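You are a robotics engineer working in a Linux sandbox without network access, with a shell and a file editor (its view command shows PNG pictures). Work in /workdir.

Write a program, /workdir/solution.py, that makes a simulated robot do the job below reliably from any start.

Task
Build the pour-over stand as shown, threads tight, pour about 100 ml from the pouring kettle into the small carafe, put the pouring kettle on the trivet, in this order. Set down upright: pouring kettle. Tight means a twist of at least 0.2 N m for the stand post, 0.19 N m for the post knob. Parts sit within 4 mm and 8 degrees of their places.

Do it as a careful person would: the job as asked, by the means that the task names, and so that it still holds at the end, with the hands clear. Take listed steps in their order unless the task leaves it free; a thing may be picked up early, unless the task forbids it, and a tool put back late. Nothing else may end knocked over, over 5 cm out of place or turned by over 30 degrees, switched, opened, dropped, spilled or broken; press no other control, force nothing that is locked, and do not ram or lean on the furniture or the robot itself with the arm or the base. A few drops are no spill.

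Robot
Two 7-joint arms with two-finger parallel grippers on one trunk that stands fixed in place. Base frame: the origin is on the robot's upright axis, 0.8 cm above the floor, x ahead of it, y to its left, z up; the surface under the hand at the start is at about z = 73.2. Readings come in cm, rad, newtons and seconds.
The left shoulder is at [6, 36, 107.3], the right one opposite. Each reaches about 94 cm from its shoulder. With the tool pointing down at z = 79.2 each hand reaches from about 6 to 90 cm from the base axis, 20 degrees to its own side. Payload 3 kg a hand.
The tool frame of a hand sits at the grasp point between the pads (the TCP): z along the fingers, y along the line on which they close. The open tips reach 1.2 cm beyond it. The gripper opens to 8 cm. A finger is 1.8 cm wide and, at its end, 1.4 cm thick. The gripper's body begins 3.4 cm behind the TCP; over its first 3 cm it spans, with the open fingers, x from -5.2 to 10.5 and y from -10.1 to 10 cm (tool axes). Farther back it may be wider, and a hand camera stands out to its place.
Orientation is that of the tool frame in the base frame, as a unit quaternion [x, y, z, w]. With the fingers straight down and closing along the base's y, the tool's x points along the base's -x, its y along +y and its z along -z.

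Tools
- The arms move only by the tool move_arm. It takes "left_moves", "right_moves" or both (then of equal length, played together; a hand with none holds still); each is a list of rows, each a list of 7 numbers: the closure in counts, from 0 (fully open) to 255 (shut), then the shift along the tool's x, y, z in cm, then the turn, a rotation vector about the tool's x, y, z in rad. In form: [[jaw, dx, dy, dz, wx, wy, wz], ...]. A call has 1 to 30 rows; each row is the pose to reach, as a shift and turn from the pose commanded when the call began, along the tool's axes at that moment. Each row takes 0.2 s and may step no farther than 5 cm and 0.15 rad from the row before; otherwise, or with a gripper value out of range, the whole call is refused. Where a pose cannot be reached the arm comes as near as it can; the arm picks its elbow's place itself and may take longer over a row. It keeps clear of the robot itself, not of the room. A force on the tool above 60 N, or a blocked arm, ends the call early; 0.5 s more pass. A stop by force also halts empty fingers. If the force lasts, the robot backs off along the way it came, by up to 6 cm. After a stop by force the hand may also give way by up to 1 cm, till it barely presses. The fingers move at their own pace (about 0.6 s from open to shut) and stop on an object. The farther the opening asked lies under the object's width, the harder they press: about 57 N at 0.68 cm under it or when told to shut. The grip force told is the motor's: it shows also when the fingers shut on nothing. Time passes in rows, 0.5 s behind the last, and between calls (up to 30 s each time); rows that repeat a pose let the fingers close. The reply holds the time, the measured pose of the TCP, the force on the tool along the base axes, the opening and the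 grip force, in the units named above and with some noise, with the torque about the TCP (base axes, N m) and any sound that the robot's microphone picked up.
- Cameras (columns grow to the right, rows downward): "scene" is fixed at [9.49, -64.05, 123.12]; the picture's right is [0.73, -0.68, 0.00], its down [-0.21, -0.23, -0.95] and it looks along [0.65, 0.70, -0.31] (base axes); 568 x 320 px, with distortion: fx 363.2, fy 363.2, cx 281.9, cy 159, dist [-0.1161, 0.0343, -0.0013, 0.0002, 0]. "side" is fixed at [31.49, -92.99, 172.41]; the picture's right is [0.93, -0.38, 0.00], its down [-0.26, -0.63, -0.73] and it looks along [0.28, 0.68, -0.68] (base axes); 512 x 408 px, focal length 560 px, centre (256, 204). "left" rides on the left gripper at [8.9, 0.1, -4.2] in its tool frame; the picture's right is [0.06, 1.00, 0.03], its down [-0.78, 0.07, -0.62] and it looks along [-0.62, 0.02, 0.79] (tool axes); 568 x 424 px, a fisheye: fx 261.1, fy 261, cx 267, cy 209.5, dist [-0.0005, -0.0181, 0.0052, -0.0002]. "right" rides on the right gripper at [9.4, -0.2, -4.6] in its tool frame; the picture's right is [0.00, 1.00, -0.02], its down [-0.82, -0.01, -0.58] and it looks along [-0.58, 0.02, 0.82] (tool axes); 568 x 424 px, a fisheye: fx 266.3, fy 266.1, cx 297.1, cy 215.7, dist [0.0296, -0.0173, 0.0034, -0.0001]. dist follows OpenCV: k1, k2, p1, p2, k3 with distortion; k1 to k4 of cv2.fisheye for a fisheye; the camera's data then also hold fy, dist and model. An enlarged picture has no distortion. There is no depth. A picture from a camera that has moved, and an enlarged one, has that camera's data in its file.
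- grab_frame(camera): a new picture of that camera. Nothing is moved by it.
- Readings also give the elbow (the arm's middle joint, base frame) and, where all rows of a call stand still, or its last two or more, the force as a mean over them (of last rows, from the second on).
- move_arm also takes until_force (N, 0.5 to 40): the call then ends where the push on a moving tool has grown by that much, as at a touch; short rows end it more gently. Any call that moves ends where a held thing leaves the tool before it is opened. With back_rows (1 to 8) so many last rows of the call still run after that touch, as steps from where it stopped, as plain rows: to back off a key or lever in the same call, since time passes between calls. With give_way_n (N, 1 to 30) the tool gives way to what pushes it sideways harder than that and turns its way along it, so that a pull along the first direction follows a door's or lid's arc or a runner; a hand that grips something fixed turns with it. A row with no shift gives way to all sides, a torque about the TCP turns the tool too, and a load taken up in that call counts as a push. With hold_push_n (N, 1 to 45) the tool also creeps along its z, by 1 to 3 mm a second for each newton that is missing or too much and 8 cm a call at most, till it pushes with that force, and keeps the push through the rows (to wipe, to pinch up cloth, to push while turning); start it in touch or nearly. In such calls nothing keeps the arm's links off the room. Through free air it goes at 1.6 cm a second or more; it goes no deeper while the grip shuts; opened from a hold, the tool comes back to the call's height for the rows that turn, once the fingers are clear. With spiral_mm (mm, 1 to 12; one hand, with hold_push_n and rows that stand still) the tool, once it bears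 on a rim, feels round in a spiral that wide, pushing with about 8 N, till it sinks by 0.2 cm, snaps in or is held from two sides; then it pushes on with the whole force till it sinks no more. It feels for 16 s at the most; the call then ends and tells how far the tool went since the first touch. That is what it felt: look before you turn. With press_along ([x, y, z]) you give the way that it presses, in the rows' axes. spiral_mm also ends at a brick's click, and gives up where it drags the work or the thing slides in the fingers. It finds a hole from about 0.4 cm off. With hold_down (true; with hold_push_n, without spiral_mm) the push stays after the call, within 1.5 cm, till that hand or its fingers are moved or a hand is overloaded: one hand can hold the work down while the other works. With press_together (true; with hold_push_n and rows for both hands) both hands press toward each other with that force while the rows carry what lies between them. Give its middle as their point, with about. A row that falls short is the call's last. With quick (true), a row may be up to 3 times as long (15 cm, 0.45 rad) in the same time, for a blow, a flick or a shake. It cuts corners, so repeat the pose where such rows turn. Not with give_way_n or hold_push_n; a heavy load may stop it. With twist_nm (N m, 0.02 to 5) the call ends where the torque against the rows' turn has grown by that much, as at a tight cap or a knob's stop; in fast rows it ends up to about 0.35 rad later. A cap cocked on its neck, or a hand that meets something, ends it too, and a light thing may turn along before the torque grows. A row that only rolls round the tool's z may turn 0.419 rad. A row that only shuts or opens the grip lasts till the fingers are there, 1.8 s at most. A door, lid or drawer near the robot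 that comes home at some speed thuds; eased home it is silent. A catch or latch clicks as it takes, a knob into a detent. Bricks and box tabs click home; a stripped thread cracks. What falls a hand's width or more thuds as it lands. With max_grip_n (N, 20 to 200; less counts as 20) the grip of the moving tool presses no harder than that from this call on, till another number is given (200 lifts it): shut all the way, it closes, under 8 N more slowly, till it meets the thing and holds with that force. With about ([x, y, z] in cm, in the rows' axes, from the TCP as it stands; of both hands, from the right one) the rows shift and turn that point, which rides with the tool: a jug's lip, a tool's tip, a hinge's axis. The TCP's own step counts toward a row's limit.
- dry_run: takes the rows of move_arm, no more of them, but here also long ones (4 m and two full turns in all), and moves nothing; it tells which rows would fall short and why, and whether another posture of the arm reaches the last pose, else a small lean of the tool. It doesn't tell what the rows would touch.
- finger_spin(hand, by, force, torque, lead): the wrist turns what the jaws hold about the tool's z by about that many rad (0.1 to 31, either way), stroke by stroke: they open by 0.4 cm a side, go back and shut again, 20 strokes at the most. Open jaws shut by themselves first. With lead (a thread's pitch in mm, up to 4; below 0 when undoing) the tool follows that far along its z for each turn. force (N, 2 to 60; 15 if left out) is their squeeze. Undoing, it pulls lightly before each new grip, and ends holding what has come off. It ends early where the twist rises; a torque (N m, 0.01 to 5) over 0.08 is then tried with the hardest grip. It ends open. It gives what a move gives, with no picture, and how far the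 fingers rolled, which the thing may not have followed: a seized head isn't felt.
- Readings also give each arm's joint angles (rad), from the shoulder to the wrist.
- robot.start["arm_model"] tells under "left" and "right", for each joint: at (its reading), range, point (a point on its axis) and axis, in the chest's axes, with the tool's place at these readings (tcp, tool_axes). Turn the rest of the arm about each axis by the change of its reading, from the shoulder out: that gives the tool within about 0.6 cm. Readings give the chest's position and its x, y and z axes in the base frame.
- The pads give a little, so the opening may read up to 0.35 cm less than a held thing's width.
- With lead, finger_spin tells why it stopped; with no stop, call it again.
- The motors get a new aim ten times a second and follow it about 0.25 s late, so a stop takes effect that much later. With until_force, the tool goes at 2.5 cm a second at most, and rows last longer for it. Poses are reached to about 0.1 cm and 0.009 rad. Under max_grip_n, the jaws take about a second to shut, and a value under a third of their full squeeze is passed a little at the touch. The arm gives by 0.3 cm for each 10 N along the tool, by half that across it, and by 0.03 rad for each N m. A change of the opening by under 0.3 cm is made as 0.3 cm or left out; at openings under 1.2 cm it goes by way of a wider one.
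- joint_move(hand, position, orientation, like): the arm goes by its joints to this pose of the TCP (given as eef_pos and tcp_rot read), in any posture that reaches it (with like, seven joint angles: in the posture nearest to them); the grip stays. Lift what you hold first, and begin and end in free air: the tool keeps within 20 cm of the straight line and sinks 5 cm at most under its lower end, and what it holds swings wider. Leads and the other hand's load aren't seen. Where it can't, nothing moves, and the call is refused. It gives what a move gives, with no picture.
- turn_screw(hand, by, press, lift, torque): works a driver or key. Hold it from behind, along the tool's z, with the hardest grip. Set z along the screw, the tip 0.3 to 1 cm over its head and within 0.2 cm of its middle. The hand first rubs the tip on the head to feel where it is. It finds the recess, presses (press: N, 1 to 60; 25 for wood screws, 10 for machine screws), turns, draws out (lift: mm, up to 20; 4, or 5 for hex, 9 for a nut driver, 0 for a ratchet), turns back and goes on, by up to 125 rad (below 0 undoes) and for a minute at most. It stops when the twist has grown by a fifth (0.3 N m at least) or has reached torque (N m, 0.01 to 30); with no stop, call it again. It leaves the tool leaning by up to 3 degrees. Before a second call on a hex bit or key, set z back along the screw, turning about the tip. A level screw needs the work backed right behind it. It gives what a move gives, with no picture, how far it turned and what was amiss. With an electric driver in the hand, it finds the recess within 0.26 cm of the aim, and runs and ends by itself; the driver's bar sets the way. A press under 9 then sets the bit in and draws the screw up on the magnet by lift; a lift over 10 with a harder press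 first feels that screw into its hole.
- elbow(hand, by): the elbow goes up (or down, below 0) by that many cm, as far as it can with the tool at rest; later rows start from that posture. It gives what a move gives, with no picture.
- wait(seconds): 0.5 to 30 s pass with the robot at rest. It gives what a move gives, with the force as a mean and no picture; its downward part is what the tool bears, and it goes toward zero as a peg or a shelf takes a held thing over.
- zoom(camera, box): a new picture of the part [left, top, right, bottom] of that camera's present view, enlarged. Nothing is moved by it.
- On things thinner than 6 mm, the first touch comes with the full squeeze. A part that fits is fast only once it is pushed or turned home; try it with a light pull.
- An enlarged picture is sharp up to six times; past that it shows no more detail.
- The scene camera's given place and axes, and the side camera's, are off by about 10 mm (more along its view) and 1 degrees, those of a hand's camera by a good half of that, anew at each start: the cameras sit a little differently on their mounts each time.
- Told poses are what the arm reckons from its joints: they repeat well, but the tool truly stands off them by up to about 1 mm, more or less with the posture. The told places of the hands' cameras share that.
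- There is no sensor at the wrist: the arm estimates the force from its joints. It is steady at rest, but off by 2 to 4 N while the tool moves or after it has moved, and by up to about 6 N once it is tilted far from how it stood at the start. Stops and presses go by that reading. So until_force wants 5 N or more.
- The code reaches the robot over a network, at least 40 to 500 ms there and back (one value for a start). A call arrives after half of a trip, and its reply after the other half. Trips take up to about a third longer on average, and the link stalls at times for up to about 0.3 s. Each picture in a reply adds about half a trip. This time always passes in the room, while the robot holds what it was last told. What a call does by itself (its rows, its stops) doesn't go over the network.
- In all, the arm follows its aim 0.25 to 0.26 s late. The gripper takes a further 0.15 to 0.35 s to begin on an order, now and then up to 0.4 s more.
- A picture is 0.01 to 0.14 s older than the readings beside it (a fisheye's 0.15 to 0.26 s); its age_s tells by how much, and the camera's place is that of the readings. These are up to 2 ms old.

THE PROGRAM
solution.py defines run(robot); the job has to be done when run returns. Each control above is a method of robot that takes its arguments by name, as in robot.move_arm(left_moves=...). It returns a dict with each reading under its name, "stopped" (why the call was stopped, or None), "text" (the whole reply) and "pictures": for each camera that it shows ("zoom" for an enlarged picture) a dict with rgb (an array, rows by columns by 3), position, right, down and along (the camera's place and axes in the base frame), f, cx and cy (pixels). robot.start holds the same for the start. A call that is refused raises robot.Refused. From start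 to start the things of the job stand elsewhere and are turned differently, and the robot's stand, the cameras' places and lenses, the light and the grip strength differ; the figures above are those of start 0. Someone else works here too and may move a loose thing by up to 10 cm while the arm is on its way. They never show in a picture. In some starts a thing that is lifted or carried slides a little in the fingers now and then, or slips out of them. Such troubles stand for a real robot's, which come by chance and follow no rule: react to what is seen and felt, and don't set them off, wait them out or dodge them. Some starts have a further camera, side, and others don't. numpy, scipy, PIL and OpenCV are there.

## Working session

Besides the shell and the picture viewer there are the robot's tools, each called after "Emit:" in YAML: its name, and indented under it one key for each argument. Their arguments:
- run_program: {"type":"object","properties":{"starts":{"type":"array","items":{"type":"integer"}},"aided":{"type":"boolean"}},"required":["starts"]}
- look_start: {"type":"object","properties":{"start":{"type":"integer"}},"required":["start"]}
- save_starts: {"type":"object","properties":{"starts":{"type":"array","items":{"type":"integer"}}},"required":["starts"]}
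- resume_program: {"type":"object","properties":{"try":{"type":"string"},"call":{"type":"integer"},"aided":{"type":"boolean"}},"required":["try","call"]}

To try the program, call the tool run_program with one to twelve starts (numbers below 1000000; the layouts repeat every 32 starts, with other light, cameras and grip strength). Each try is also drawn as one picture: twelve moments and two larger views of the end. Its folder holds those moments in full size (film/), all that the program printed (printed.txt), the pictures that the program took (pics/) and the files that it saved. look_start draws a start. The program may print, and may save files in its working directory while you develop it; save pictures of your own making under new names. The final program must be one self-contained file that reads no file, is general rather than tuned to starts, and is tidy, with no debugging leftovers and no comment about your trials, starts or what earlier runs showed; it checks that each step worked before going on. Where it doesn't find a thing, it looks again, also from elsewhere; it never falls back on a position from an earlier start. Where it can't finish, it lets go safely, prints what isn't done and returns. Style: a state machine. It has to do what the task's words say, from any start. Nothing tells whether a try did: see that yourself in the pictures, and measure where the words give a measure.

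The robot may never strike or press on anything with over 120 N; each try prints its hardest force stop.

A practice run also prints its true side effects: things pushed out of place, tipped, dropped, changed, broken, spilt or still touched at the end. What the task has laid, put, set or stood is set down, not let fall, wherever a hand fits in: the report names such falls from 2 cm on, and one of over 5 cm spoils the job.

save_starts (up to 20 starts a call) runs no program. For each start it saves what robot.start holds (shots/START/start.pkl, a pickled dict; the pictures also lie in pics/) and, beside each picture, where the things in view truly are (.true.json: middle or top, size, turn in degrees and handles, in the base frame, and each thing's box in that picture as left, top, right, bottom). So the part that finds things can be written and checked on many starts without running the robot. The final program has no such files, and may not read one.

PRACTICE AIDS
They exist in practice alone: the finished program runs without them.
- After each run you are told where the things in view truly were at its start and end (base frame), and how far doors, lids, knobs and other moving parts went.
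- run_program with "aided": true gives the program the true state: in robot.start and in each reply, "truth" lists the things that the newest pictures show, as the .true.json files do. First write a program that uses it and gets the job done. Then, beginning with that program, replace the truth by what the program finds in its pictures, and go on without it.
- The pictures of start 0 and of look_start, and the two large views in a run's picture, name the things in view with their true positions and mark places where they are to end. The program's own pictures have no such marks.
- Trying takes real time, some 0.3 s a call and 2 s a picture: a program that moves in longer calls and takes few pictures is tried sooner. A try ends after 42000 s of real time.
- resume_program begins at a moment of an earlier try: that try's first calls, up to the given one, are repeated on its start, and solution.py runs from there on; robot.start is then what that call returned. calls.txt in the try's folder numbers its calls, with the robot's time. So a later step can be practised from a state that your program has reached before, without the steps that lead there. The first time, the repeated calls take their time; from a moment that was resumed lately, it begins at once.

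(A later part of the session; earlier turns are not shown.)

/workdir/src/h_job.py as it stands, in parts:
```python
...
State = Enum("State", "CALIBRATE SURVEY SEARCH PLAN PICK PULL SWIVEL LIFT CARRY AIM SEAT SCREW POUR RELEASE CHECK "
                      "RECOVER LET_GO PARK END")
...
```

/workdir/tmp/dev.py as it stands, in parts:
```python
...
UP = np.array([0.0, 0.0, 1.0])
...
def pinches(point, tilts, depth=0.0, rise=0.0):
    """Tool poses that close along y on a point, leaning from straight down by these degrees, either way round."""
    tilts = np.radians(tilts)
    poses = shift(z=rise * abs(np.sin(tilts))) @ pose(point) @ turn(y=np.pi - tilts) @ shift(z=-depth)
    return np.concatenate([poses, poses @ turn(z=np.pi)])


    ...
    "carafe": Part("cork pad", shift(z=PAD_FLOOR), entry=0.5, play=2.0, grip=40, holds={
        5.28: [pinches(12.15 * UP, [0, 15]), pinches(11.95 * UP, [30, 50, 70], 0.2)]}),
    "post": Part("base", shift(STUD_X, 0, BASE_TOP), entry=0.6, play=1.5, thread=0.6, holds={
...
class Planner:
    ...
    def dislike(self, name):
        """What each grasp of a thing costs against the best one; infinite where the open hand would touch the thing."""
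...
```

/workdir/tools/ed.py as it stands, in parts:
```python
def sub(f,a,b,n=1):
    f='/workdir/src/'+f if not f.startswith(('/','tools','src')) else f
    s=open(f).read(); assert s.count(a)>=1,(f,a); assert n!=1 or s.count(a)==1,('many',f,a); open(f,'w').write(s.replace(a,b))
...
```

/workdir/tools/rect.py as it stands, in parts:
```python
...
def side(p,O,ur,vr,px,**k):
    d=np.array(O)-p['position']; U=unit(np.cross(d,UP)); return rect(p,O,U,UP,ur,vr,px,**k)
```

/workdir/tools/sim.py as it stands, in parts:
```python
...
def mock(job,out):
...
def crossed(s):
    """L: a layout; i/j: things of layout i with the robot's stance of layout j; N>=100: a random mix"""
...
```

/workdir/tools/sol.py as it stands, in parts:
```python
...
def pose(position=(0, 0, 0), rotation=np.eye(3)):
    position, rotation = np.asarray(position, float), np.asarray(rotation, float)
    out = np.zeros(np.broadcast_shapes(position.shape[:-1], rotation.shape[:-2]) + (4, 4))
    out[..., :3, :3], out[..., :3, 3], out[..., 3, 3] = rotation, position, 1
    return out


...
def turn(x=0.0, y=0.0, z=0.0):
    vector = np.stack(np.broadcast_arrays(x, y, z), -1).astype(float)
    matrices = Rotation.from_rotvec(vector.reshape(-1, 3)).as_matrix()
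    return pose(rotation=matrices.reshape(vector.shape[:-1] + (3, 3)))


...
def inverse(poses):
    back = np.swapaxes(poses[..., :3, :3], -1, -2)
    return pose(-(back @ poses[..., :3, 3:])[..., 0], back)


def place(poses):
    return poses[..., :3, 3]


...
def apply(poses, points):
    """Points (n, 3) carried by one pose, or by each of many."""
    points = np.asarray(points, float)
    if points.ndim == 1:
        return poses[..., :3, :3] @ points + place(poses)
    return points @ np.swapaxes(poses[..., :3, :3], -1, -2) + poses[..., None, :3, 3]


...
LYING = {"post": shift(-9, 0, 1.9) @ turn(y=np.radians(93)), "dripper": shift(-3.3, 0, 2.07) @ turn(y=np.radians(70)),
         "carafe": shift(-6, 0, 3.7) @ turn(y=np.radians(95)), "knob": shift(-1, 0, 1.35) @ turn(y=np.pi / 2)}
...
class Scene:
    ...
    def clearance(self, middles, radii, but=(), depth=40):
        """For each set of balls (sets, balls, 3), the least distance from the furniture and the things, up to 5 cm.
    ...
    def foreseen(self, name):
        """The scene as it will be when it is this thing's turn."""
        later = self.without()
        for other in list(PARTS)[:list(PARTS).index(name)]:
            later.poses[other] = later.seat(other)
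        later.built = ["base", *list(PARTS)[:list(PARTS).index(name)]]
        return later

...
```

```bash
cd /workdir; cp -r src tmp/src_096; cat src/g_planner.py
```

```text
from f_scene import *


# ---------------------------------------------------------------- planning

BACK_OFF, LIFT, CARRY_HEIGHT, SAFE_TILT, MOST_TILT = 7.0, 4.0, 24.5, 0.1, np.radians(44)
HARD, FARTHEST_STUD, ASTRIDE = 5.0, 77.8, 8.0
SPOUT_TIP = np.array([SPOUT[-1][0], 0, SPOUT[-1][1]])


def strain(clearance, slack):
    """The cost of working with this much room (cm) and joint slack (rad); infinite where there is too little."""
    clearance, slack = np.minimum(clearance, 3) - 0.15, np.minimum(slack, 0.6) - 0.03
    return np.where((clearance > 0) & (slack > 0), 1 / (abs(clearance) + 0.1) + 0.25 / (abs(slack) + 0.02), np.inf)


def rise_over(name):
    """How high above its seat a thing is brought before it is set in."""
    return PARTS[name].thread + PARTS[name].entry + 3.2


class Errand(NamedTuple):
    """Which hand takes which thing and how; stops are the poses in which it may be put down, if not at its seat."""
    cost: float
    name: str
    hand: Hand
    grasp: np.ndarray
    width: float
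    posture: np.ndarray
    stops: np.ndarray


class Planner:
    """Chooses grasps, postures, viewpoints and ways that keep clear of everything."""

    def __init__(self, scene, hands, coming=()):
        self.scene, self.hands, self.coming = scene, hands, coming
        self.shunned, self.chance = [], np.random.default_rng(0)

    def within(self, scene):
        return Planner(scene, self.hands)

    def hand_room(self, tools, gap, but=()):
        """The hand's clearance at these poses; the finger tips may come close to the table."""
        balls = hand_balls(gap)
        middles = apply(tools, balls[:, :3])
        height = self.scene.headroom(middles) - balls[:, 3]
        height[:, :-len(PALM)] += 1.5 * (height[:, :-len(PALM)] > 0.2)
        room = height.min(1)
        above = np.flatnonzero(room > 0)
        for some in np.split(above, range(200, len(above), 200)):
            room[some] = np.minimum(room[some], self.scene.clearance(middles[some], balls[:, 3], but))
        return room

    def load_room(self, name, poses, but=()):
        hull = self.scene.shapes[name].hull
        points = apply(poses, hull[thin_out(hull, 1.6)])
        return np.minimum(points[..., 2].min(1) - self.scene.table, self.scene.clearance(points, 0.3, [name, *but]))

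    def other_room(self, hand, middles, radii):
        """For each set of balls, the distance from the other arm and what it holds, now and in its coming postures."""
        other = hand.other
        postures = np.array([other.q, *self.coming])
        theirs, sizes = other.chain.bulk(postures)
        if other.held:
            hull = self.scene.shapes[other.held].hull
            load = apply(other.chain.forward(postures)[0] @ other.hold, hull[thin_out(hull, 6)])
            theirs, sizes = np.concatenate([theirs, load], 1), np.r_[sizes, np.ones(load.shape[1])]
        return np.min([(norm(middles[:, :, None] - balls) - radii[:, None] - sizes).min((1, 2)) for balls in theirs], 0)

    def arm_room(self, hand, q, alone=False):
        """The arm's clearance from the room, from the robot's body and, unless it is alone, from the other arm."""
        middles, radii = hand.chain.bulk(q)
        arm, size = middles[:, :len(FOREARM) + 3], radii[:len(FOREARM) + 3] + 0.5
        room = np.min([self.scene.clearance(arm, size), (self.scene.headroom(arm) - size).min(1),
                       (box_distance(middles[:, 2:], [-20, -44, 0], [15, 44, 118]) - radii[2:]).min(1)], 0)
        return room if alone else np.minimum(room, self.other_room(hand, middles, radii) / 2)

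    def reach(self, hand, tools, gap, but=(), rise=0.0, back=0.0, alone=True, leeway=0.0):
        """Costs and postures (tools, tries) of being at these poses, with a way up and a way back from each.
        The leeway is how much of the margin round the arm and hand may be used up."""
        legs = [shift(z=up * share) @ tools @ shift(z=-out * share)
                for up, out in ((rise, 0), (0, back)) if up or out for share in (0.4, 1)]
        room = np.full(len(tools), np.inf)
        for leg in [tools, *legs]:
            room[room > 0.15] = np.minimum(room[room > 0.15], self.hand_room(leg[room > 0.15], gap, but) + leeway)
        near = (room > 0.15) & (norm(apply(tools, [0, 0, -21]) - hand.chain.points[0]) < 82)
        if hand.held != "kettle":
            near &= apply(tools, place(hand.camera.mount))[:, 2] > self.scene.table + 1.5
        cost, postures = np.full((len(tools), 6), np.inf), np.zeros((len(tools), 6, 7))
        if near.any():
            postures[near], slack = hand.chain.solve(tools[near])
            i, k = np.nonzero(slack > 0.03)
            i, slack = np.flatnonzero(near)[i], slack[i, k]
            if len(i):
                q = postures[i, k]
                arm_room = self.arm_room(hand, q, alone)
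                for leg in legs[1::2]:
                    then, its_slack = hand.chain.track(q, leg[i], 5)
                    slack = np.minimum(slack, its_slack)
                    arm_room = np.minimum(arm_room, self.arm_room(hand, then, alone))
                twist = 0.15 * abs(q[:, [2, 4]]).sum(1) + 0.03 * norm(q - hand.q)
                cost[i, k] = strain(np.minimum(room[i], arm_room + leeway), slack) + twist
        return cost, postures

    def dislike(self, name):
        """What each grasp of a thing costs against the best one; infinite where the open hand would touch the thing."""
        part = PARTS[name]
        balls = np.array([hand_balls(opening) for opening in part.openings])
        room = (self.scene.shapes[name].distance(apply(part.grasps, balls[..., :3])) - balls[..., 3]).min(1)
        cost = 1.2 * norm(part.grasps[:, :3, 2] - part.grasps[0, :3, 2]) * (name != "kettle")
        if not part.round:  # held by one end, a thing sags between pads that close across its length
            cost += (9 + 12 * len(self.shunned)) * part.grasps[:, 1, 1] ** 2 * part.for_seat
        return np.where(room > -0.2, cost, np.inf)

    def handle(self, hand, name, poses, grasps, placing, leeway=0.0):
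        """Costs and postures (grasps, poses, tries) of taking a thing up from these poses, or of placing it there."""
        part = PARTS[name]
        tools = (poses @ grasps[:, None]).reshape(-1, 4, 4)
        but, rise = ([name, part.parent], rise_over(name)) if placing else ([name], LIFT)
        cost, postures = self.reach(hand, tools, part.openings.max(), but, rise, BACK_OFF, leeway=leeway)
        return cost.reshape(len(grasps), len(poses), 6), postures.reshape(len(grasps), len(poses), 6, 7)

    def pouring(self, yaws, tilt):
        """The kettle's poses at this tilt, with the spout 1 cm off the dripper's rim and its tip near the middle."""
        tilted = shift(-0.7) @ turn(y=tilt) @ pose(-SPOUT_TIP)
        points = apply(tilted, self.scene.shapes["kettle"].surface[::5])
        outside = np.maximum(norm(points[:, :2]) - self.scene.shapes["dripper"].high[0], 0)
        height = np.max(np.sqrt(1 - outside[outside < 1] ** 2) - points[outside < 1, 2], initial=2.0)
        return pose(place(self.scene.seat("dripper")) + UP * (DRIPPER_TOP + height)) @ turn(z=yaws) @ tilted

    def level_ways(self, hand, postures, starts, grasps, goals, pour, extra=0.0):
        """The best way to carry the kettle upright from one of the starts to one of the goals, and to pour or let go.
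        Gives its cost, the numbers of its start and goal, and the tool's poses up to a place over the goal."""
        s, g, long_way = (v.ravel() for v in np.mgrid[:len(starts), :len(goals), :2])
        swing = wrap(yaw_of(goals[g]) - yaw_of(starts[s]))
        swing -= 2 * np.pi * np.sign(swing) * long_way
        s, g, swing = s[abs(swing) < 4.5], g[abs(swing) < 4.5], swing[abs(swing) < 4.5]
        first = shift(z=np.maximum(self.scene.table + LIFT - starts[s, 2, 3], 0)) @ starts[s] @ grasps[s]
        last = shift(z=0.0 if pour else LIFT) @ goals[g] @ grasps[s]
        high = [shift(z=self.scene.table + CARRY_HEIGHT - (end @ inverse(grasps[s]))[:, 2, 3]) @ end
                for end in (first, last)]
        high = [pose(unit((hand.chain.points[0] - place(top)) * [1, 1, 0]) * abs(top - end)[:, 2, 3:] * 0.25) @ top
                for top, end in zip(high, (first, last))]
        unturned = pose(place(high[1])) @ turn(z=-swing) @ pose(rotation=high[1][:, :3, :3])
        way = [blend(first, high[0], share) for share in np.linspace(0, 1, 5)]
        for share in np.linspace(0, 1, 13)[1:]:
            between = blend(high[0], unturned, share)
            way.append(pose(place(between)) @ turn(z=swing * share) @ pose(rotation=between[:, :3, :3]))
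        way += [blend(high[1], last, share) for share in np.linspace(0, 1, 5)[1:]]
        if pour:
            tail = [self.pouring(yaw_of(goals[g]), tilt) @ grasps[s] for tilt in np.linspace(0, MOST_TILT, 6)[1:]]
        else:
            tail = [goals[g] @ grasps[s] @ shift(z=-BACK_OFF * share) for share in (0, 0.5, 1)]
        tools = np.stack(way + tail, 1)
        q, slack = np.tile(postures[s, None], (1, tools.shape[1], 1)), np.ones(len(s))
        for k in range(tools.shape[1]):
            live = slack > 0.03
            if live.any():
                q[live, k], now = hand.chain.track(q[live, k - 1], tools[live, k], 3)
                slack[live] = np.minimum(slack[live], now)
        effort = 0.08 * norm(np.diff(q, axis=1)).sum(1) + np.broadcast_to(extra, (len(starts), len(goals)))[s, g]
        hope, best = strain(3, slack) + effort, (np.inf, 0, 0, None)
        for i in np.argsort(hope)[:250]:
            if hope[i] + 0.3 < best[0]:
                loads = tools[i] @ inverse(grasps[s[i]])
                room = min(self.hand_room(tools[i], PARTS["kettle"].openings.max(), ["kettle"]).min(),
                           self.load_room("kettle", loads[:len(way) - 4 * pour]).min(),
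                           self.arm_room(hand, q[i], True).min(),
                           self.load_room("kettle", loads, ["dripper"]).min() if pour else 3)
                if (cost := strain(room, slack[i]) + effort[i]) < best[0]:
                    best = cost, s[i], g[i], tools[i, :len(way)]
        return best

    def goals(self, name, pour):
        """The poses in which a thing may be brought to its place."""
        if pour:
            return self.pouring(np.arange(24) * np.pi / 12, 0.0)
        return shift(z=PARTS[name].thread) @ self.scene.seat(name) @ all_round(1 if name == "brass arm" else 24)

    def taking(self, name):
        """Costs and postures (hands, grasps, turns, tries) of taking a thing up from where it is."""
        poses = self.scene.poses[name] @ all_round(24 if PARTS[name].round else 1)
        tries = [self.handle(hand, name, poses, PARTS[name].grasps, False) for hand in self.hands]
        cost, postures = map(np.array, zip(*tries))
        for hand, posture in self.shunned:
            cost[self.hands.index(hand)] += 3.0 * (norm(postures[self.hands.index(hand)] - posture) < 0.6)
        caught = self.load_room(name, shift(z=[2.5, 4, 5.5, 7]) @ poses[0], self.scene.built).min() < 0.3
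        return cost + self.dislike(name)[:, None, None] + HARD * caught, postures

    def setting(self, name, places, final):
        """The costs (hands, grasps, places) of setting a thing down, in the best of each place's turns."""
        usable = PARTS[name].for_seat | (not final)
        cost = np.full((2, len(usable), len(places)), np.inf)
        for its_cost, hand in zip(cost, self.hands):
            tries = self.handle(hand, name, places.reshape(-1, 4, 4), PARTS[name].grasps[usable], final)[0]
            its_cost[usable] = tries.reshape(usable.sum(), *places.shape[:2], 6).min((2, 3))
        return cost

    def transfers(self, name, taking, places, extra, final, pour=False):
        """For each hand, the cheapest errand that brings a thing to one of the places, which have these extra costs."""
        part, at, errands = PARTS[name], self.scene.poses[name], []
        setting = [None] * 2 if name == "kettle" else self.setting(name, places, final)
        for hand, cost, postures, then in zip(self.hands, *taking, setting):
            cost = np.where((part.for_seat | (not final))[:, None, None], cost, np.inf)
            if not np.isfinite(cost).any() or not len(places):
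                continue
            if name == "kettle":
                g, t, k = np.unravel_index(np.argsort(cost, None), cost.shape)
                unlike = np.sort(np.unique(np.c_[g, np.round(postures[g, t, k] / 2)], axis=0, return_index=True)[1])
                g, t, k = (v[unlike][np.isfinite(cost[g, t, k][unlike])][:20] for v in (g, t, k))
                total, i, goal, _ = self.level_ways(hand, postures[g, t, k], np.tile(at, (len(g), 1, 1)),
                                                    part.grasps[g], places[:, 0], pour, cost[g, t, k, None] + extra)
                g, t, k = g[i], t[i], k[i]
            else:
                totals = cost[..., None] + (then + extra)[:, None, None]
                total, (g, t, k, goal) = totals.min(), np.unravel_index(totals.argmin(), totals.shape)
            grasp, stops = all_round(cost.shape[1])[t] @ part.grasps[g], None if final else places[goal]
            errands.append(Errand(total, name, hand, grasp, part.widths[g], postures[g, t, k], stops))
        return errands

    def errands(self, name, pour=False, aside=False, away_from=None):
        """Ways to bring a thing to its seat, or to a place on the table from where that will be easier."""
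        later, taking = self.within(self.scene.foreseen(name)), self.taking(name)
        if not np.isfinite(taking[0]).any():
            return self.swivels() if name == "post" and abs(self.scene.poses[name][2, 2]) < 0.5 else []
        goals = later.goals(name, pour)[:, None]
        errands = [] if aside else self.transfers(name, taking, goals, 0.0, True, pour)
        if all(errand.cost > 8 for errand in errands) and not later.scene.is_seated(name):
            places = self.scene.free_places(name)
            there, finish = later.setting(name, places, False), later.setting(name, goals[::3], True).min(2)
            for _ in range(2):
                onward = (there + (self.dislike(name) + finish)[..., None]).min((0, 1)) + 3
                finish = np.minimum(finish, (there + onward).min(2, initial=np.inf))
            from_edge = (inverse(self.scene.poses["room"]) @ places[:, 0])[:, 0, 3]
            onward += 2 * ramp(abs(from_edge - 17), 4, 13)
            if away_from:
                onward += self.hindrance(name, places[:, 0], away_from)
            errands += self.transfers(name, taking, places, onward, False)
        return [errand for errand in errands if np.isfinite(errand.cost)]

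    def swivels(self):
        """Ways to swing the lying post round on the table, by closing the fingers on it askew."""
        scene, at, errands = self.scene, self.scene.poses["post"], []
        for height, swing in product((5, 6.5, 8, 10, 11.5), (-0.95, -0.8, -0.6, 0.6, 0.8, 0.95)):
            pivots = frame(apply(at, height * UP), UP, at[:3, 2]) @ turn(z=swing * np.linspace(0, 1, 6))
            poses = pivots[1:] @ inverse(pivots[0]) @ at
            middle = apply(inverse(scene.poses["room"]) @ poses[-1], [4.5 * UP, 10.5 * UP])
            if np.all(middle[:, :2] * [1, -1] > 0.3) and self.load_room("post", shift(z=1) @ poses).min() > -0.2:
                tools = pivots[-1] @ pinches(0 * UP, range(-50, 51, 10), 0.5)
                for hand in self.hands:
                    cost, postures = self.reach(hand, tools, ASTRIDE, back=BACK_OFF, leeway=0.2)
                    errands += [Errand(cost[g, k], "post", hand, inverse(at) @ tools[g], ASTRIDE, postures[g, k],
                                       poses[-1:]) for g, k in np.argwhere(np.isfinite(cost))]
        return errands

    def pulls(self, loose):
        """If the stand's top would be out of reach: ways to draw the bare base nearer, or to make room for that."""
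        scene, stud = self.scene, self.scene.seat("post")
        hand = min(self.hands, key=lambda hand: norm(hand.chain.points[0] - place(stud)))
        way, askew = (hand.chain.points[0] - place(stud)) * [1, 1, 0], np.linspace(-0.6, 0.6, 7)
        if norm(way) < FARTHEST_STUD or len(scene.built) > 1:
            return []
        lengths = np.minimum((norm(way) - FARTHEST_STUD + 1) / np.cos(askew), 4.4)
        steps = apply(turn(z=askew), unit(way)) * lengths[:, None]
        goals = frame(place(stud) + steps, UP, 11 * stud[:3, 0] - steps) @ inverse(PARTS["post"].seat)
        hulls = apply(goals, scene.shapes["base"].hull)
        room = sum(np.minimum(scene.clearance(hulls, 0, ["base", *but]), 1) for but in ((), loose))
        best = np.argmax(room - 0.2 * abs(askew))
        for other in loose:
            if scene.shapes[other].distance(apply(inverse(scene.poses[other]), hulls[best])).min() < 0.4:
                if asides := self.errands(other, False, True, "base"):
                    return asides
        cost, postures = self.reach(hand, scene.poses["base"] @ STUD.grasps, STUD.openings[0], ["base"], back=BACK_OFF)
        return [Errand(cost[g, k], "base", hand, STUD.grasps[g], STUD.widths[g], postures[g, k], goals[[best]])
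                for g, k in np.argwhere(np.isfinite(cost))]

    def hardship(self, name, scene):
        return self.within(scene).taking(name)[0].min()

    def hindrance(self, name, places, wanted):
        """The cost of setting a thing aside in each of these poses, for the one that is wanted."""
        scene = self.scene.without()
        hull = apply(scene.poses[wanted], scene.shapes[wanted].hull)
        cost = 20 * ramp(norm(place(places)[:, None] - hull).min(1), 18, 8) ** 2
        cost[norm(place(places) - place(scene.poses[name])) < 4] = np.inf
        if wanted in PARTS and name in ("carafe", "dripper"):
            for i, at in enumerate(places):
                scene.poses[name] = at
                cost[i] += min(self.hardship(wanted, scene), 25)
        return cost

    def next_errand(self, name, pour):
        """What to do next for this thing. What is in the way, or would be shut in by the stand, goes aside first."""
        scene = self.scene
        loose = [other for other in PARTS if other not in scene.built and other != "kettle"]

        def shut_in(other):
            bare = scene.without(*(each for each in loose if each != other))
            then = self.hardship(other, bare.foreseen(other))
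            return then > HARD and self.hardship(other, bare) < then - 2

        if pulls := self.pulls(loose):
            return min(pulls, key=lambda errand: errand.cost)
        for wanted in [other for other in [*loose, "kettle"] if other != name and shut_in(other)] + [name]:
            errands, hardship = self.errands(wanted, pour, wanted != name), self.hardship(wanted, scene)
            if (hardship > HARD or not errands) and not scene.is_seated(wanted):
                others = [other for other in loose if other != wanted]
                for group in [*combinations(others, 1), *combinations(others, 2)]:
                    cleared = scene.without(*group)
                    if (self.hardship(wanted, cleared) < hardship - 2
                            or not errands and self.within(cleared).errands(wanted, pour, wanted != name)):
                        firsts = [first for first, second in zip(group, group[::-1])
                                  if first == second or self.hardship(second, scene.without(first)) < np.inf]
                        if asides := sum((self.errands(first, False, True, wanted) for first in firsts), []):
                            errands = asides
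                            break
            if errands:
                self.last_cost = min(errand.cost for errand in errands)  # DEV
                return min(errands, key=lambda errand: errand.cost)
        raise Trouble(f"no way was found to take the {name}", name)

    def viewpoints(self, hand, target, distances, slopes, earlier=(), subject=()):
        """Costs and postures in which the camera sees the target, best freely and away from the earlier eyes."""
        far, slope, bearing, roll = (v.ravel() for v in np.meshgrid(
            distances, np.radians(slopes), np.arange(18) * np.pi / 9, np.arange(4) * np.pi / 2))
        gaze = slanting(bearing, slope)
        eyes = target - gaze * far[:, None]
        tools = frame(eyes, gaze, UP) @ turn(z=roll) @ turn(y=0.4) @ pose(-place(hand.camera.mount))
        cost, postures = self.reach(hand, tools, 8, alone=False)
        lines = target + (eyes - target)[:, None] * np.linspace(0.15, 0.8, 14)[:, None]
        sight = np.minimum(self.scene.clearance(lines, 0, subject), self.other_room(hand, lines, np.zeros(1)) + 2)
        cost += 3 * ramp(sight, 4.5, 1)[:, None]
        for eye in earlier:
            cost += 2 * ramp(norm(unit(eye - target) + gaze), 0.6, 0)[:, None]
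        return cost, postures

    def level_views(self, hand, yaw):
        """Costs and postures in which a hand watches the carafe while the other one pours."""
        pourer = hand.other
        coming = [pourer.q]
        for tilt in np.linspace(0, MOST_TILT + 0.1, 4)[1:]:
            coming.append(pourer.chain.track(coming[-1][None], self.pouring([yaw], tilt) @ inverse(pourer.hold))[0][0])
        middle = place(self.scene.poses["carafe"]) + 4 * UP
        planner = Planner(self.scene, self.hands, coming[2:])
        return planner.viewpoints(hand, middle, [27, 36], [17, 25], (), self.scene.built[:3])

    def backstops(self, hand):
        """Costs and postures in which shut fingers bar the ring from turning, clear of the other hand as it spins."""
        angles = np.meshgrid([52, 60, 68, *range(75, 136, 15)], [3, 15, 27], [-15, 15, *range(-90, 91, 30)])
        bearing, slope, roll = np.radians(angles).reshape(3, -1)
        tools, ahead = frame(0 * UP, slanting(bearing, slope), -UP) @ turn(z=roll), heading(bearing)
        corners = apply(tools, [(x, y, 1.2) for x in (-0.7, 0.7) for y in (-1.3, 1.3)])
        tools = self.scene.seat("brass arm") @ pose(
            [SPAN, 0, 0.3] - ahead * (3.4 + np.sum(corners * ahead[:, None], -1).max(1))[:, None]
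            - UP * corners[..., 2].mean(1)[:, None] * 0.5) @ tools
        balls = np.r_[PALM, HAND_BULK[:3]]
        middles = apply(inverse(hand.other.tool) @ tools, balls[:, :3])
        swept = np.min([np.maximum(norm(middles[..., :2]) - radius, middles[..., 2] - depth) - balls[:, 3]
                        for radius, depth in ((11.2, -2.2), (4.8, 1.7))], (0, 2))
        cost, postures = self.reach(hand, tools, 0, ["brass arm"], back=BACK_OFF, alone=False)
        return cost + (strain(swept + 1, 1) + abs(bearing - 1.77) + 0.5 * abs(roll))[:, None], postures

    def ranked(self, hand, cost, postures):
        """A few unlike ones of the postures, the best first. It counts against one if the straight way is barred."""
        postures, cost, chosen = postures[np.isfinite(cost)], cost[np.isfinite(cost)], []
        if len(cost):
            room = [self.arm_room(hand, hand.q + (postures - hand.q) * share) for share in (0.3, 0.5, 0.7, 0.85)]
            cost += 2 * ramp(np.min(room, 0), 4, -2)
            self.last_cost = cost.min()  # DEV
        for posture in postures[np.argsort(cost)]:
            if len(chosen) < 6 and all(norm(posture - other) > 1 for other in chosen):
                chosen.append(posture)
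        return chosen

    def route(self, hand, goal):
        """Postures that lead to the goal posture through free air by straight moves of the joints, or None.
        A held kettle stays upright."""
        chain, ends = hand.chain, np.array([hand.q, goal])
        tools = chain.forward(ends)[0]
        inward, back = unit(([25, 0, 0] + 0.5 * chain.points[0] - place(tools)) * [1, 1, 0]), -tools[:, :3, 2]
        nodes = [ends, [(turned, -0.3, 0, 1.8, 0, 1.5, ends[:, 6].mean()) for turned in (-0.5, 0, 0.5)]]
        for offset in (UP + 0.1 * inward, UP + inward, 0.3 * UP + inward, inward - 0.3 * UP, 0.5 * UP + back, back):
            q = ends
            for far in (6, 13, 20, 28):
                q, slack = chain.track(q, pose(unit(offset) * far) @ tools, 5)
                nodes.append(q[slack > 0.03])
        nodes.append(np.linspace(*ends, 60) + self.chance.normal(0, 0.4, (60, 7)))
        nodes = np.concatenate(nodes)
        if hand.held == "kettle":
            loads = chain.forward(nodes[2:])[0] @ hand.hold
            nodes[2:] = chain.track(nodes[2:], frame(place(loads), UP, loads[:, :3, 0]) @ inverse(hand.hold), 8)[0]

        def room(q):
            poses = chain.forward(q)[0]
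            least = np.minimum(self.hand_room(poses, hand.gap), self.arm_room(hand, q))
            if hand.held == "kettle":
                least[(poses @ hand.hold)[:, 2, 2] < np.cos(SAFE_TILT) * (tools[0] @ hand.hold)[2, 2]] = -np.inf
            return np.minimum(least, self.load_room(hand.held, poses @ hand.hold)) if hand.held else least

        def risk(a, b):
            length = abs(a - b) @ [70, 70, 50, 55, 25, 25, 12] + 1e-6
            q = a + (b - a) * np.linspace(0, 1, int(length / 3) + 3)[:, None]
            if room(q[2::4]).min() < -1:
                return np.inf
            free, low = room(q), ramp(chain.forward(q)[0][:, 2, 3] - self.scene.table, 16, 8)
            if free.min() < min(1.0, free[0] - 0.1, free[-1] - 0.1):
                return np.inf
            return length * np.mean(0.12 * np.maximum(3.5 - free, 0) ** 2 + 0.1 * low)

        nodes = nodes[(room(nodes) > 1.0) & (chain.slack(nodes) > 0.03) | (np.arange(len(nodes)) < 2)]
        spots = place(chain.forward(nodes)[0])
        cost, known = 1.2 + 2 * norm(nodes[:, None] - nodes) + 0.04 * norm(spots[:, None] - spots), set()
        while True:
            before = csgraph.dijkstra(cost, indices=0, return_predecessors=True)[1]
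            if before[1] < 0:
                return None
            path = [1]
            while path[0]:
                path.insert(0, before[path[0]])
            unknown = [(a, b) for a, b in zip(path, path[1:]) if (a, b) not in known]
            if not unknown:
                return nodes[path]
            for a, b in unknown:
                cost[a, b] += risk(nodes[a], nodes[b])
                known.add((a, b))
```

```bash
cd /workdir; grep -n "def free_places" -A32 src/f_scene.py; grep -n "def rests" -B2 -A22 src/*.py; grep -n '"carafe"' src/c_things.py src/f_scene.py; grep -n "CARAFE" src/c_things.py; cat tools/sim.py
```

```text
72:    def free_places(self, name, depth=32):
73-        """Poses on the bare table in which a thing can be put down for a while: (places, turns, 4, 4)."""
74-        spots = apply(self.poses["room"], np.mgrid[4:depth:1.5, -70:-6:1.5, 0:1].reshape(3, -1).T)
75-        room = np.minimum(apply(inverse(self.poses["room"]), spots)[:, 0] + 3, 11)
76-        room = np.minimum(room, -2 - apply(inverse(self.poses["room"]), spots)[:, 1])
77-        for points in [apply(at, other.hull) for other, at in self.solids(name)] + [self.clutter]:
78-            room = np.minimum(room, norm(spots[:, None, :2] - points[:, :2]).min(1, initial=11))
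79-        merit, chosen = np.where(room > 3.5, room - 0.1 * norm(spots[:, :2] - [56, 0]), -np.inf), []
80-        while len(chosen) < 6 and np.isfinite(merit.max()):
81-            chosen.append(spots[merit.argmax()])
82-            merit[norm(spots - chosen[-1]) < 10] = -np.inf
83-        spots, is_round = pose(np.reshape(chosen, (-1, 1, 3))), PARTS[name].round
84-        rests = all_round(1 if is_round else 12) @ shift(-self.shapes[name].middle[0])
85-        if name == "post" and abs(self.poses.get(name, LYING[name])[2, 2]) < 0.5:
86-            rests = np.concatenate([rests, all_round(16) @ LYING[name]])
87-        poses = (spots @ rests).reshape(-1, 4, 4)
88-        return poses[[self.stands_free(name, at) for at in poses], None] @ all_round(12 if is_round else 1)
89-
90-    def stands_free(self, name, at):
91-        """Whether the thing would be clear of all others, with its foot on the bare table."""
92-        hull = apply(at, self.shapes[name].hull)
93-        foot = hull[hull[:, 2] < self.table + 0.8]
94-        return (norm(foot[:, None, :2] - self.clutter[:, :2]).min(initial=9) > 1
95-                and self.clearance(hull[None], 0, [name])[0] > 1.5
96-                and np.all(apply(inverse(self.poses["room"]), foot)[:, :2] * [1, -1] > 1))
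97-
98-    def foreseen(self, name):
99-        """The scene as it will be when it is this thing's turn."""
100-        later = self.without()
101-        for other in list(PARTS)[:list(PARTS).index(name)]:
102-            later.poses[other] = later.seat(other)
103-        later.built = ["base", *list(PARTS)[:list(PARTS).index(name)]]
104-        return later
src/c_things.py:45:        "carafe": Shape((lathe([(0, 0), (2.5, 0), (3.28, 1.3), (3.33, 2.5), (3.34, 4.6), (3.0, 5.8), (2.47, 7.4),
src/c_things.py:97:    "carafe": Part("cork pad", shift(z=PAD_FLOOR), entry=0.5, play=2.0, grip=40, holds={
src/f_scene.py:7:         "carafe": shift(-6, 0, 3.7) @ turn(y=np.radians(95)), "knob": shift(-1, 0, 1.35) @ turn(y=np.pi / 2)}
src/f_scene.py:13:LOOSE = ["kettle", "trivet", "dripper", "brass arm", "post", "cork pad", "carafe", "knob"]
src/f_scene.py:128:        aside, leeway = apply(off, middle) - middle, {"kettle": 0.8, "dripper": 0.7, "carafe": 0.55}.get(name, 0.45)
src/f_scene.py:130:                    and off[2, 2] > np.cos(0.045 if name == "carafe" else 0.12)
src/f_scene.py:138:        return shares[0] / 0.45 if name == "carafe" else shares[0] * ramp(shares[1], -0.5, 0.3) / 0.66
src/f_scene.py:165:            if name == "carafe":  # the pads don't square up a thing that they hold by its rim
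src/f_scene.py:172:        if name == "carafe" and unit(place(picture.camera.mount)) @ hold[:3, 2] > 0.9:
12:CARAFE_INSIDE = [(1.7, 9.0), (2.4, 7.0), (3.0, 4.6), (2.95, 1.4), (2.15, 0.35), (0, 0.35)]
48:                               + CARAFE_INSIDE), GLASS)),
"""sim.py [starts]: runs the state machine on kinematics alone (no vision), from surveyed scenes"""
from rl import *
SC={s:f'034:{s}' for s in (0,1,2,3,4,5,6,7,9,11,12)}; SC.update({14:'035:14',15:'035:15',10:'028',8:'036:8',13:'036:13'}); SC.update({s:f'059:{s}' for s in range(16,22)})
def mock(job,out):
    def swing(h,a,q): h.t+=abs(q-h.q).max()*3+.5; h.q,h.tool=q.copy(),h.chain.forward(q[None])[0][0]
    def follow(h,way,pace,**o):
        if 'until_force' in o and h.held: way=[shift(z=0.7)@way[-1]]
        a=h.tool
        for b in way:
            far,ang=apart(a,b)
            for s in np.linspace(0,1,int(far/.7+ang/.05)+2)[1:]:
                q,sl=h.chain.track(h.q[None],blend(a,b,s)[None])
                if sl[0]<0: out.append(f'[SLACK {job.state.name} {sl[0]:.2f}]')
                h.q=q[0]
            a=b
        h.tool=a.copy()
    def grip(h,o,f=200): h.gap=o if o else (job.width if h is job.hand else 0)
    Hand.swing,Hand.follow,Hand.grip=swing,follow,grip
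    Hand.stay=lambda h,n,**o:None; Hand.look=lambda h,p=None:None
    def stroke(t,p,n,y): h=job.hand; h.follow([h.tool@turn(z=(1.3*len(job.todo)%4-h.wound())/2)],1); return True
    job.stroke=stroke; Hand.roll=lambda *a:None; Hand.reading=lambda h,n:h.reply.get(f"{h.side}_{n}")
    for h in job.hands: h.t=0
    job.measure=job.measure_hold=job.check_surroundings=job.square_arm=lambda *a:0
    job.check=job.step_done
    job.search=lambda: job.lost.clear() or State.PLAN
    def pour():
        hand,helper,scene=job.hand,job.helper,job.scene; helper.grip(8)
        job.travel(helper,job.planner.ranked(helper,*job.planner.level_views(helper,yaw_of(job.goal)))); out.append('view%.1f'%getattr(job.planner,'last_cost',0))
        job.tip(MOST_TILT); r=job.planner.arm_room(hand,hand.q[None])[0]
        if r<1.5: out.append('[ARMS %.1f]'%r)
        job.tip(0.); return job.step_done()
    job.pour=pour
def simulate(job,first='cork pad'):
    out=[]; mock(job,out); job.todo=list(STEPS)[list(STEPS).index(first):]; job.scene=job.planner.scene=job.scene.foreseen(first.replace('water','kettle')); job.troubles=0; job.stops=None; t=time.process_time()
    while job.state is not State.END:
        st=job.state
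        try: job.state=getattr(job,st.name.lower())()
        except Trouble as e:
            job.troubles+=1; job.lost+=list(e.lost); job.state=State.RECOVER; out.append(f'({st.name}: {e})')
            if job.troubles>(1 if st is State.PLAN else 6): out.append('TROUBLE'); break
            continue
        if st is State.PLAN and job.state is State.PICK: out.append('%s:%s%s%.1f'%(job.name[:4],job.hand.side[0].upper()+'_'*bool(apply(job.scene.poses[job.name]@job.grasp,PALM[:,:3])[:,2].min()<job.scene.table+2.3),'' if job.stops is None else 'v(%.0f)'%(inverse(job.scene.poses['room'])@job.stops[0])[0,3],getattr(job.planner,'last_cost',0)))
        if st is State.SCREW and job.name=='knob': T=inverse(job.scene.seat('brass arm'))@job.helper.tool; out.append('stop%.1f@%.0f/%.0f/%.0f'%(job.planner.last_cost,*np.degrees([np.arctan2(T[1,2],T[0,2]),-np.arcsin(T[2,2]),np.arcsin(T[2,1])])))
    return ' '.join(out)+' | swing %.0f cpu %.0f'%(sum(h.t for h in job.hands),time.process_time()-t)
LAY=pickle.load(open('/workdir/tmp/layouts.pkl','rb')); BARE={}
def crossed(s):
    """L: a layout; i/j: things of layout i with the robot's stance of layout j; N>=100: a random mix"""
    if not BARE:
        for r in records(rundir('034:0')):
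            if r[0]=='start': BARE['start']=r[1]
            if r[0]=='snap' and r[2]['state']=='PLAN': BARE['snap']=pickle.dumps(r[2]); break
        import sol; SH['s']=build_shapes(); sol.build_shapes=lambda:SH['s']
    job=D.job=Job(Fake(BARE['start'])); restore(job,pickle.loads(BARE['snap'])); sc=job.scene; S=sc.shapes
    i,j=(list(map(int,s.split('/')))*2)[:2]; clutter=apply(inverse(sc.poses['room']),sc.clutter); clutter=clutter[clutter[:,1]<-60]
    if i<100: M=LAY[j]['room']@inverse(LAY[i]['room']); sc.poses={n:M@at for n,at in LAY[i].items()}
    else:
        g=np.random.default_rng(i); far=lambda n,at:min(norm((apply(at,S[n].middle)-h.chain.points[0])[:2]) for h in job.hands)
        while True:
            P=LAY[g.integers(32)]; sc.poses={n:P[n].copy() for n in ('room','base','leaflet','trivet')}
            for n in ['kettle','post','brass arm','dripper','carafe','cork pad','knob']:
                for _ in range(60):
                    Q=LAY[g.integers(32)]; at=P['room']@inverse(Q['room'])@Q[n]; c=apply(at,S[n].middle)
                    at=pose(c+[*g.normal(0,1.5,2),0])@turn(z=g.normal(0,.2 if n=='brass arm' else .5))@pose(-c)@at
                    H=apply(at,S[n].hull); r=apply(inverse(P['room'])@at,S[n].middle); m=1.5 if n in ('post','knob') else 2.5
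                    if r[0]>m and r[1]<-m and far(n,at)<max(far(n,Q[n]) for Q in LAY.values()) and sc.clearance(H[None],0,depth=68)[0]>.3 and all(norm(H[:,None,:2]-apply(b,o.hull)[:,:2]).min()>1.3 for o,b in sc.solids()): sc.poses[n]=at; break
                else: break
            else: break
    sc.clutter=apply(sc.poses['room'],clutter); return job
if __name__=='__main__':
    from multiprocessing import Pool
    first=[a for a in sys.argv[1:] if not a[0].isdigit()]
    def one(s):
        try: return f'{s} '+simulate(crossed(s),*first)
        except Exception: return f'{s} CRASH '+traceback.format_exc()[-600:].replace('\n',' | ')
    with Pool(2) as p:
        for l in p.imap(one,[v for v in sys.argv[1:] if v[0].isdigit()] or list(map(str,range(32)))): print(l,flush=True)
```

```bash
cd /workdir; sed -n 1,14p src/f_scene.py; sed -n 45,48p src/c_things.py; ls tools; grep -n "def headroom" -A14 src/f_scene.py
```

```text
from e_kinematics import *


# ---------------------------------------------------------------- where things are

LYING = {"post": shift(-9, 0, 1.9) @ turn(y=np.radians(93)), "dripper": shift(-3.3, 0, 2.07) @ turn(y=np.radians(70)),
         "carafe": shift(-6, 0, 3.7) @ turn(y=np.radians(95)), "knob": shift(-1, 0, 1.35) @ turn(y=np.pi / 2)}
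FURNITURE = {"counter": ((8, 4.1, -80), (70, 200, 16.9)), "its handles": ((5.5, 8.5, -80), (8, 200, 13)),
             "things on it": ((36, 4.9, 0), (70, 200, 60)), "wall cabinet": ((31, 3, 60), (70, 200, 200))}
ROUGH_TABLE = 73.8
AHEAD = np.array([(5, -105, ROUGH_TABLE), (115, 105, ROUGH_TABLE)])
TABLE_SPOTS = np.mgrid[2:38, -70:-2, 0:1].reshape(3, -1).T
LOOSE = ["kettle", "trivet", "dripper", "brass arm", "post", "cork pad", "carafe", "knob"]

        "carafe": Shape((lathe([(0, 0), (2.5, 0), (3.28, 1.3), (3.33, 2.5), (3.34, 4.6), (3.0, 5.8), (2.47, 7.4),
                                (2.02, 9), (2.03, 10.3), (2.22, 11), (2.45, 11.85), (2.61, 11.89), (2.68, 12.08),
                                (2.61, 12.22), (2.47, 12.28), (2.33, 12.22), (2.3, 12.04), (1.73, 10.3)]
                               + CARAFE_INSIDE), GLASS)),
ay2.py
ayaw.py
brief.py
bstop.py
build.py
calls.py
cgap.py
chk.py
cnt.py
col1.py
col2.py
ed.py
errstat.py
f1.py
f2.py
far.py
fingcal.py
fingmodel.py
fingmodel2.py
fingmodel3.py
h1.py
holds.py
jump.py
k1.py
k10.py
k2.py
k3.py
k4.py
k5.py
k6.py
k7.py
k8.py
k9.py
kgrasp.py
last.py
lay.py
lev1.py
lev2.py
lev3.py
lev4.py
lev5.py
lint.py
mem.py
mont.py
neg.py
off1.py
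off2.py
off3.py
p2.py
p3.py
p4.py
plan1.py
post1.py
post2.py
post3.py
pourgap.py
prof.py
prof2.py
rect.py
rel.py
relt.py
rl.py
room1.py
room2.py
room2b.py
room3.py
scr.py
shot.py
showlog.py
siftba.py
sim.py
simk.py
simp.py
slid2.py
slides.py
slips.py
sol.py
spir.py
stats.py
studfit.py
surv.py
t1.py
tags.py
top.py
tops.py
twists.py
via.py
vis1.py
vis2.py
vlib.py
why.py
wrap.py
yawt.py
51:    def headroom(self, points):
52-        """How far points are over the table or, down to a little under its top, beyond its edges."""
53-        x, y, z = np.moveaxis(apply(inverse(self.poses["room"]), points), -1, 0)
54-        return np.clip(np.maximum(-x, y) - 0.7, z, z + 12)
55-
56-    def clearance(self, middles, radii, but=(), depth=40):
57-        """For each set of balls (sets, balls, 3), the least distance from the furniture and the things, up to 5 cm.
58-        Beside the leaflet, the table counts as free to this depth."""
59-        room = apply(inverse(self.poses["room"]), middles)
60-        beside_leaflet = apply(inverse(self.poses["room"]) @ self.poses["leaflet"], [0, -21, 0])[1]
61-        least = np.min([*(box_distance(room, *box) for box in FURNITURE.values()), 68 - room[..., 0],
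62-                        wedge_distance(room - [depth, 0, 0], -200, beside_leaflet),
63-                        wedge_distance(apply(inverse(self.poses["leaflet"]), middles), -21, 21)], 0)
64-        least = np.minimum((least - radii).min(1) - 0.5, 5)
65-        low, high = middles.min(1), middles.max(1)
```

```bash
cd /workdir; cat > tools/siml.py <<'E'
"""siml.py NAME N: the thing lies on its side at N random free places; can the planner bring it to its seat?"""
from sim import *
NAME=sys.argv[1].replace('-',' ')
def one(i):
    g=np.random.default_rng(i); job=crossed(str(i%32)); sc=job.scene=job.planner.scene=job.scene.foreseen(NAME); S=sc.shapes[NAME]; p0=place(sc.poses[NAME])
    for _ in range(3000):
        c=p0+(place(sc.poses['base'])-p0)*g.uniform(0,.8)+[*g.normal(0,9,2),0]; c[2]=sc.table
        at=pose(c)@turn(z=g.uniform(0,6.28))@LYING[NAME]; H=apply(at,S.hull); r=apply(inverse(sc.poses['room'])@at,[0,0,4.5])
        if r[0]>1.5 and r[1]<-1.5 and sc.clearance(H[None],0,[NAME],depth=68)[0]>0.05: break
    else: return f'{i} none'
    sc.poses[NAME]=at; out=[]; mock(job,out); job.todo=[NAME]; job.troubles=0; job.stops=None; t=time.process_time()
    while job.state is not State.END:
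        st=job.state
        try: job.state=getattr(job,st.name.lower())()
        except Trouble as e:
            job.troubles+=1; job.lost+=list(e.lost); job.state=State.RECOVER; out.append(f'({st.name})')
            if job.troubles>(0 if st is State.PLAN else 6): out.append('TROUBLE'); break
            continue
        if st is State.PLAN and job.state is State.PICK: out.append('%s:%s%s%.0f/w%.1f'%(job.name[:4],job.hand.side[0].upper(),'v'*(job.stops is not None),getattr(job.planner,'last_cost',0),job.width))
    return f'{i} r=({r[0]:.0f},{r[1]:.0f}) mouth={np.degrees(np.arctan2(at[1,2],at[0,2])):.0f} '+' '.join(out)+' cpu%.0f'%(time.process_time()-t)
if __name__=='__main__':
    from multiprocessing import Pool
    ids=range(int(sys.argv[2])) if len(sys.argv)==3 else map(int,sys.argv[2:])
    with Pool(2) as p:
        for l in p.imap(one,ids): print(l,flush=True)
E
cd tools; timeout 570 python siml.py carafe 48 > ../tmp/l0.txt 2>&1; cat ../tmp/l0.txt | cut -c1-150; grep -c TROUBLE ../tmp/l0.txt
```

```text
0 r=(16,-19) mouth=6 (PLAN) TROUBLE cpu1
1 r=(3,-27) mouth=100 cara:L3/w5.3 cpu3
2 r=(13,-20) mouth=33 drip:Rv10/w0.5 cara:L4/w5.3 cpu7
3 r=(17,-15) mouth=105 (PLAN) TROUBLE cpu1
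4 r=(8,-22) mouth=-14 (PLAN) TROUBLE cpu1
5 r=(2,-19) mouth=22 drip:Lv10/w0.5 cara:L4/w5.3 cpu7
6 r=(22,-20) mouth=119 cara:L5/w5.3 cpu3
7 r=(6,-13) mouth=-65 cara:R4/w5.3 cpu2
8 r=(8,-7) mouth=142 cara:R3/w5.3 cpu3
9 r=(19,-9) mouth=81 (PLAN) TROUBLE cpu1
10 r=(28,-14) mouth=-57 cara:L7/w5.3 cpu3
11 r=(10,-23) mouth=174 knob:Lv9/w2.6 cara:R3/w5.3 cpu5
12 r=(2,-26) mouth=41 cara:L4/w5.3 cpu3
13 r=(23,-10) mouth=-3 (PLAN) TROUBLE cpu1
14 r=(30,-31) mouth=-97 (PLAN) TROUBLE cpu1
15 r=(34,-34) mouth=16 (PLAN) TROUBLE cpu1
16 r=(17,-14) mouth=-71 drip:Rv12/w0.5 cara:R6/w5.3 cpu7
17 r=(16,-17) mouth=-95 cara:L4/w5.3 cpu2
18 r=(4,-7) mouth=30 (PLAN) TROUBLE cpu1
19 r=(10,-5) mouth=-166 cara:L4/w5.3 cpu3
20 r=(5,-33) mouth=136 cara:R2/w5.3 cpu3
21 r=(31,-22) mouth=-118 cara:R6/w5.3 cpu2
22 r=(6,-16) mouth=-176 cara:R3/w5.3 cpu3
23 r=(27,-22) mouth=126 drip:Rv10/w0.5 cara:L4/w5.3 cpu7
24 r=(5,-22) mouth=-21 cara:L4/w5.3 cpu2
25 r=(33,-17) mouth=132 post:Rv7/w2.1 drip:Rv11/w0.5 cara:L4/w5.3 cpu15
26 r=(38,-31) mouth=123 drip:Rv10/w0.5 cara:L5/w5.3 cpu7
27 r=(22,-19) mouth=116 cara:L4/w5.3 cpu2
28 r=(5,-12) mouth=-159 cara:R3/w5.3 cpu3
29 r=(16,-6) mouth=137 (PLAN) TROUBLE cpu1
30 r=(25,-21) mouth=-147 cara:L5/w5.3 cpu2
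31 r=(18,-2) mouth=-134 drip:Rv16/w0.5 cara:L10/w5.3 cpu9
32 r=(15,-21) mouth=24 drip:Lv11/w0.5 cara:L4/w5.3 cpu7
33 r=(13,-21) mouth=-175 cara:R4/w5.3 cpu2
34 r=(16,-18) mouth=-36 (PLAN) TROUBLE cpu1
35 r=(25,-13) mouth=-19 (PLAN) TROUBLE cpu1
36 r=(14,-5) mouth=147 (PLAN) TROUBLE cpu1
37 r=(2,-11) mouth=-84 cara:R4/w5.3 cpu3
38 r=(37,-6) mouth=102 (PLAN) TROUBLE cpu1
39 r=(15,-7) mouth=130 (PLAN) TROUBLE cpu1
40 r=(6,-16) mouth=76 cara:R7/w5.3 cpu4
41 r=(12,-31) mouth=57 cara:R4/w5.3 cpu2
42 r=(18,-11) mouth=-77 cara:L4/w5.3 cpu3
43 r=(31,-21) mouth=95 knob:Lv10/w2.6 drip:Lv11/w0.5 cara:L4/w5.3 cpu12
44 r=(11,-12) mouth=-11 drip:Rv10/w0.5 cara:L5/w5.3 cpu6
45 r=(23,-11) mouth=-146 post:Lv24/w2.1 cara:L4/w5.3 cpu10
46 r=(12,-15) mouth=65 cara:L8/w5.3 cpu5
47 r=(21,-16) mouth=-75 (PLAN) TROUBLE cpu1
15
```

```bash
cd /workdir
PYTHONPATH=tools python - <<'E'
from ed import *
sub('c_things.py','''pinches(11.95 * UP, [30, 50, 70], 0.2)]}),''','''pinches(11.95 * UP, [30, 50, 70], 0.2)],
        4.15: [pinches(9.6 * UP, [75, 90, 105, 120], 0.3)]}),''')
E
python tools/build.py dev out=tmp/dev.py; cd tools; timeout 570 python siml.py carafe 0 3 4 9 13 14 15 18 29 34 35 36 38 39 47 2>&1 | cut -c1-170
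```

```text
2354 lines
0 r=(16,-19) mouth=6 drip:Lv11/w0.5 cara:Lv9/w4.2 cara:L2/w5.3 cpu13
3 r=(17,-15) mouth=105 cara:Lv12/w4.2 cara:L2/w5.3 cpu7
4 r=(8,-22) mouth=-14 cara:Rv11/w4.2 cara:R2/w5.3 cpu7
9 r=(19,-9) mouth=81 (PLAN) TROUBLE cpu28
13 r=(23,-10) mouth=-3 drip:Lv10/w0.5 cara:Lv11/w4.2 cara:L2/w5.3 cpu12
14 r=(30,-31) mouth=-97 (PLAN) TROUBLE cpu1
15 r=(34,-34) mouth=16 (PLAN) TROUBLE cpu1
18 r=(4,-7) mouth=30 (PLAN) TROUBLE cpu1
29 r=(16,-6) mouth=137 (PLAN) TROUBLE cpu1
34 r=(16,-18) mouth=-36 drip:Lv10/w0.5 cara:Rv11/w4.2 cara:L2/w5.3 cpu11
35 r=(25,-13) mouth=-19 cara:Lv9/w4.2 cara:L2/w5.3 cpu7
36 r=(14,-5) mouth=147 (PLAN) TROUBLE cpu1
38 r=(37,-6) mouth=102 (PLAN) TROUBLE cpu1
39 r=(15,-7) mouth=130 (PLAN) TROUBLE cpu1
47 r=(21,-16) mouth=-75 drip:Lv11/w0.5 cara:Lv12/w4.2 cara:L2/w5.3 cpu11
```

```bash
cd /workdir; cp -r src tmp/src_neck
PYTHONPATH=tools python - <<'E'
from ed import *
sub('c_things.py','''        4.15: [pinches(9.6 * UP, [75, 90, 105, 120], 0.3)]}),''','''        4.15: [pinches(9.6 * UP, [75, 90, 105, 120], 0.3)], 6.55: [pinches(3.2 * UP, [90, 110, 130], 0.8)]}),''')
sub('f_scene.py','''if name == "post" and abs(self.poses.get''','''if name in ("post", "carafe") and abs(self.poses.get''')
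E
python tools/build.py dev out=tmp/dev.py; cd tools; timeout 570 python siml.py carafe 9 14 15 18 29 36 38 39 2>&1 | cut -c1-170; python - <<'E'
from sim import *
j=crossed('0'); print(np.round(j.planner.dislike('carafe'),1))
E
```

```text
2354 lines
9 r=(19,-9) mouth=81 cara:Rv11/w6.5 cara:R4/w5.3 cpu11
14 r=(30,-31) mouth=-97 (PLAN) TROUBLE cpu1
15 r=(34,-34) mouth=16 cara:Lv14/w6.5 cara:L3/w5.3 cpu10
18 r=(4,-7) mouth=30 cara:Lv10/w6.5 cara:R4/w5.3 cpu10
29 r=(16,-6) mouth=137 cara:Rv14/w6.5 cara:R4/w5.3 cpu8
36 r=(14,-5) mouth=147 cara:Lv13/w6.5 cara:R3/w5.3 cpu10
38 r=(37,-6) mouth=102 drip:Lv11/w0.5 cara:Lv12/w6.5 cara:L3/w5.3 cpu15
39 r=(15,-7) mouth=130 cara:Lv10/w6.5 cara:R3/w5.3 cpu9
[0.  0.3 0.  0.3 0.6 1.  1.4 0.6 1.  1.4 1.5 1.7 inf inf 1.5 1.7 inf inf 1.7 2.  2.2 1.7 2.  2.2]
```

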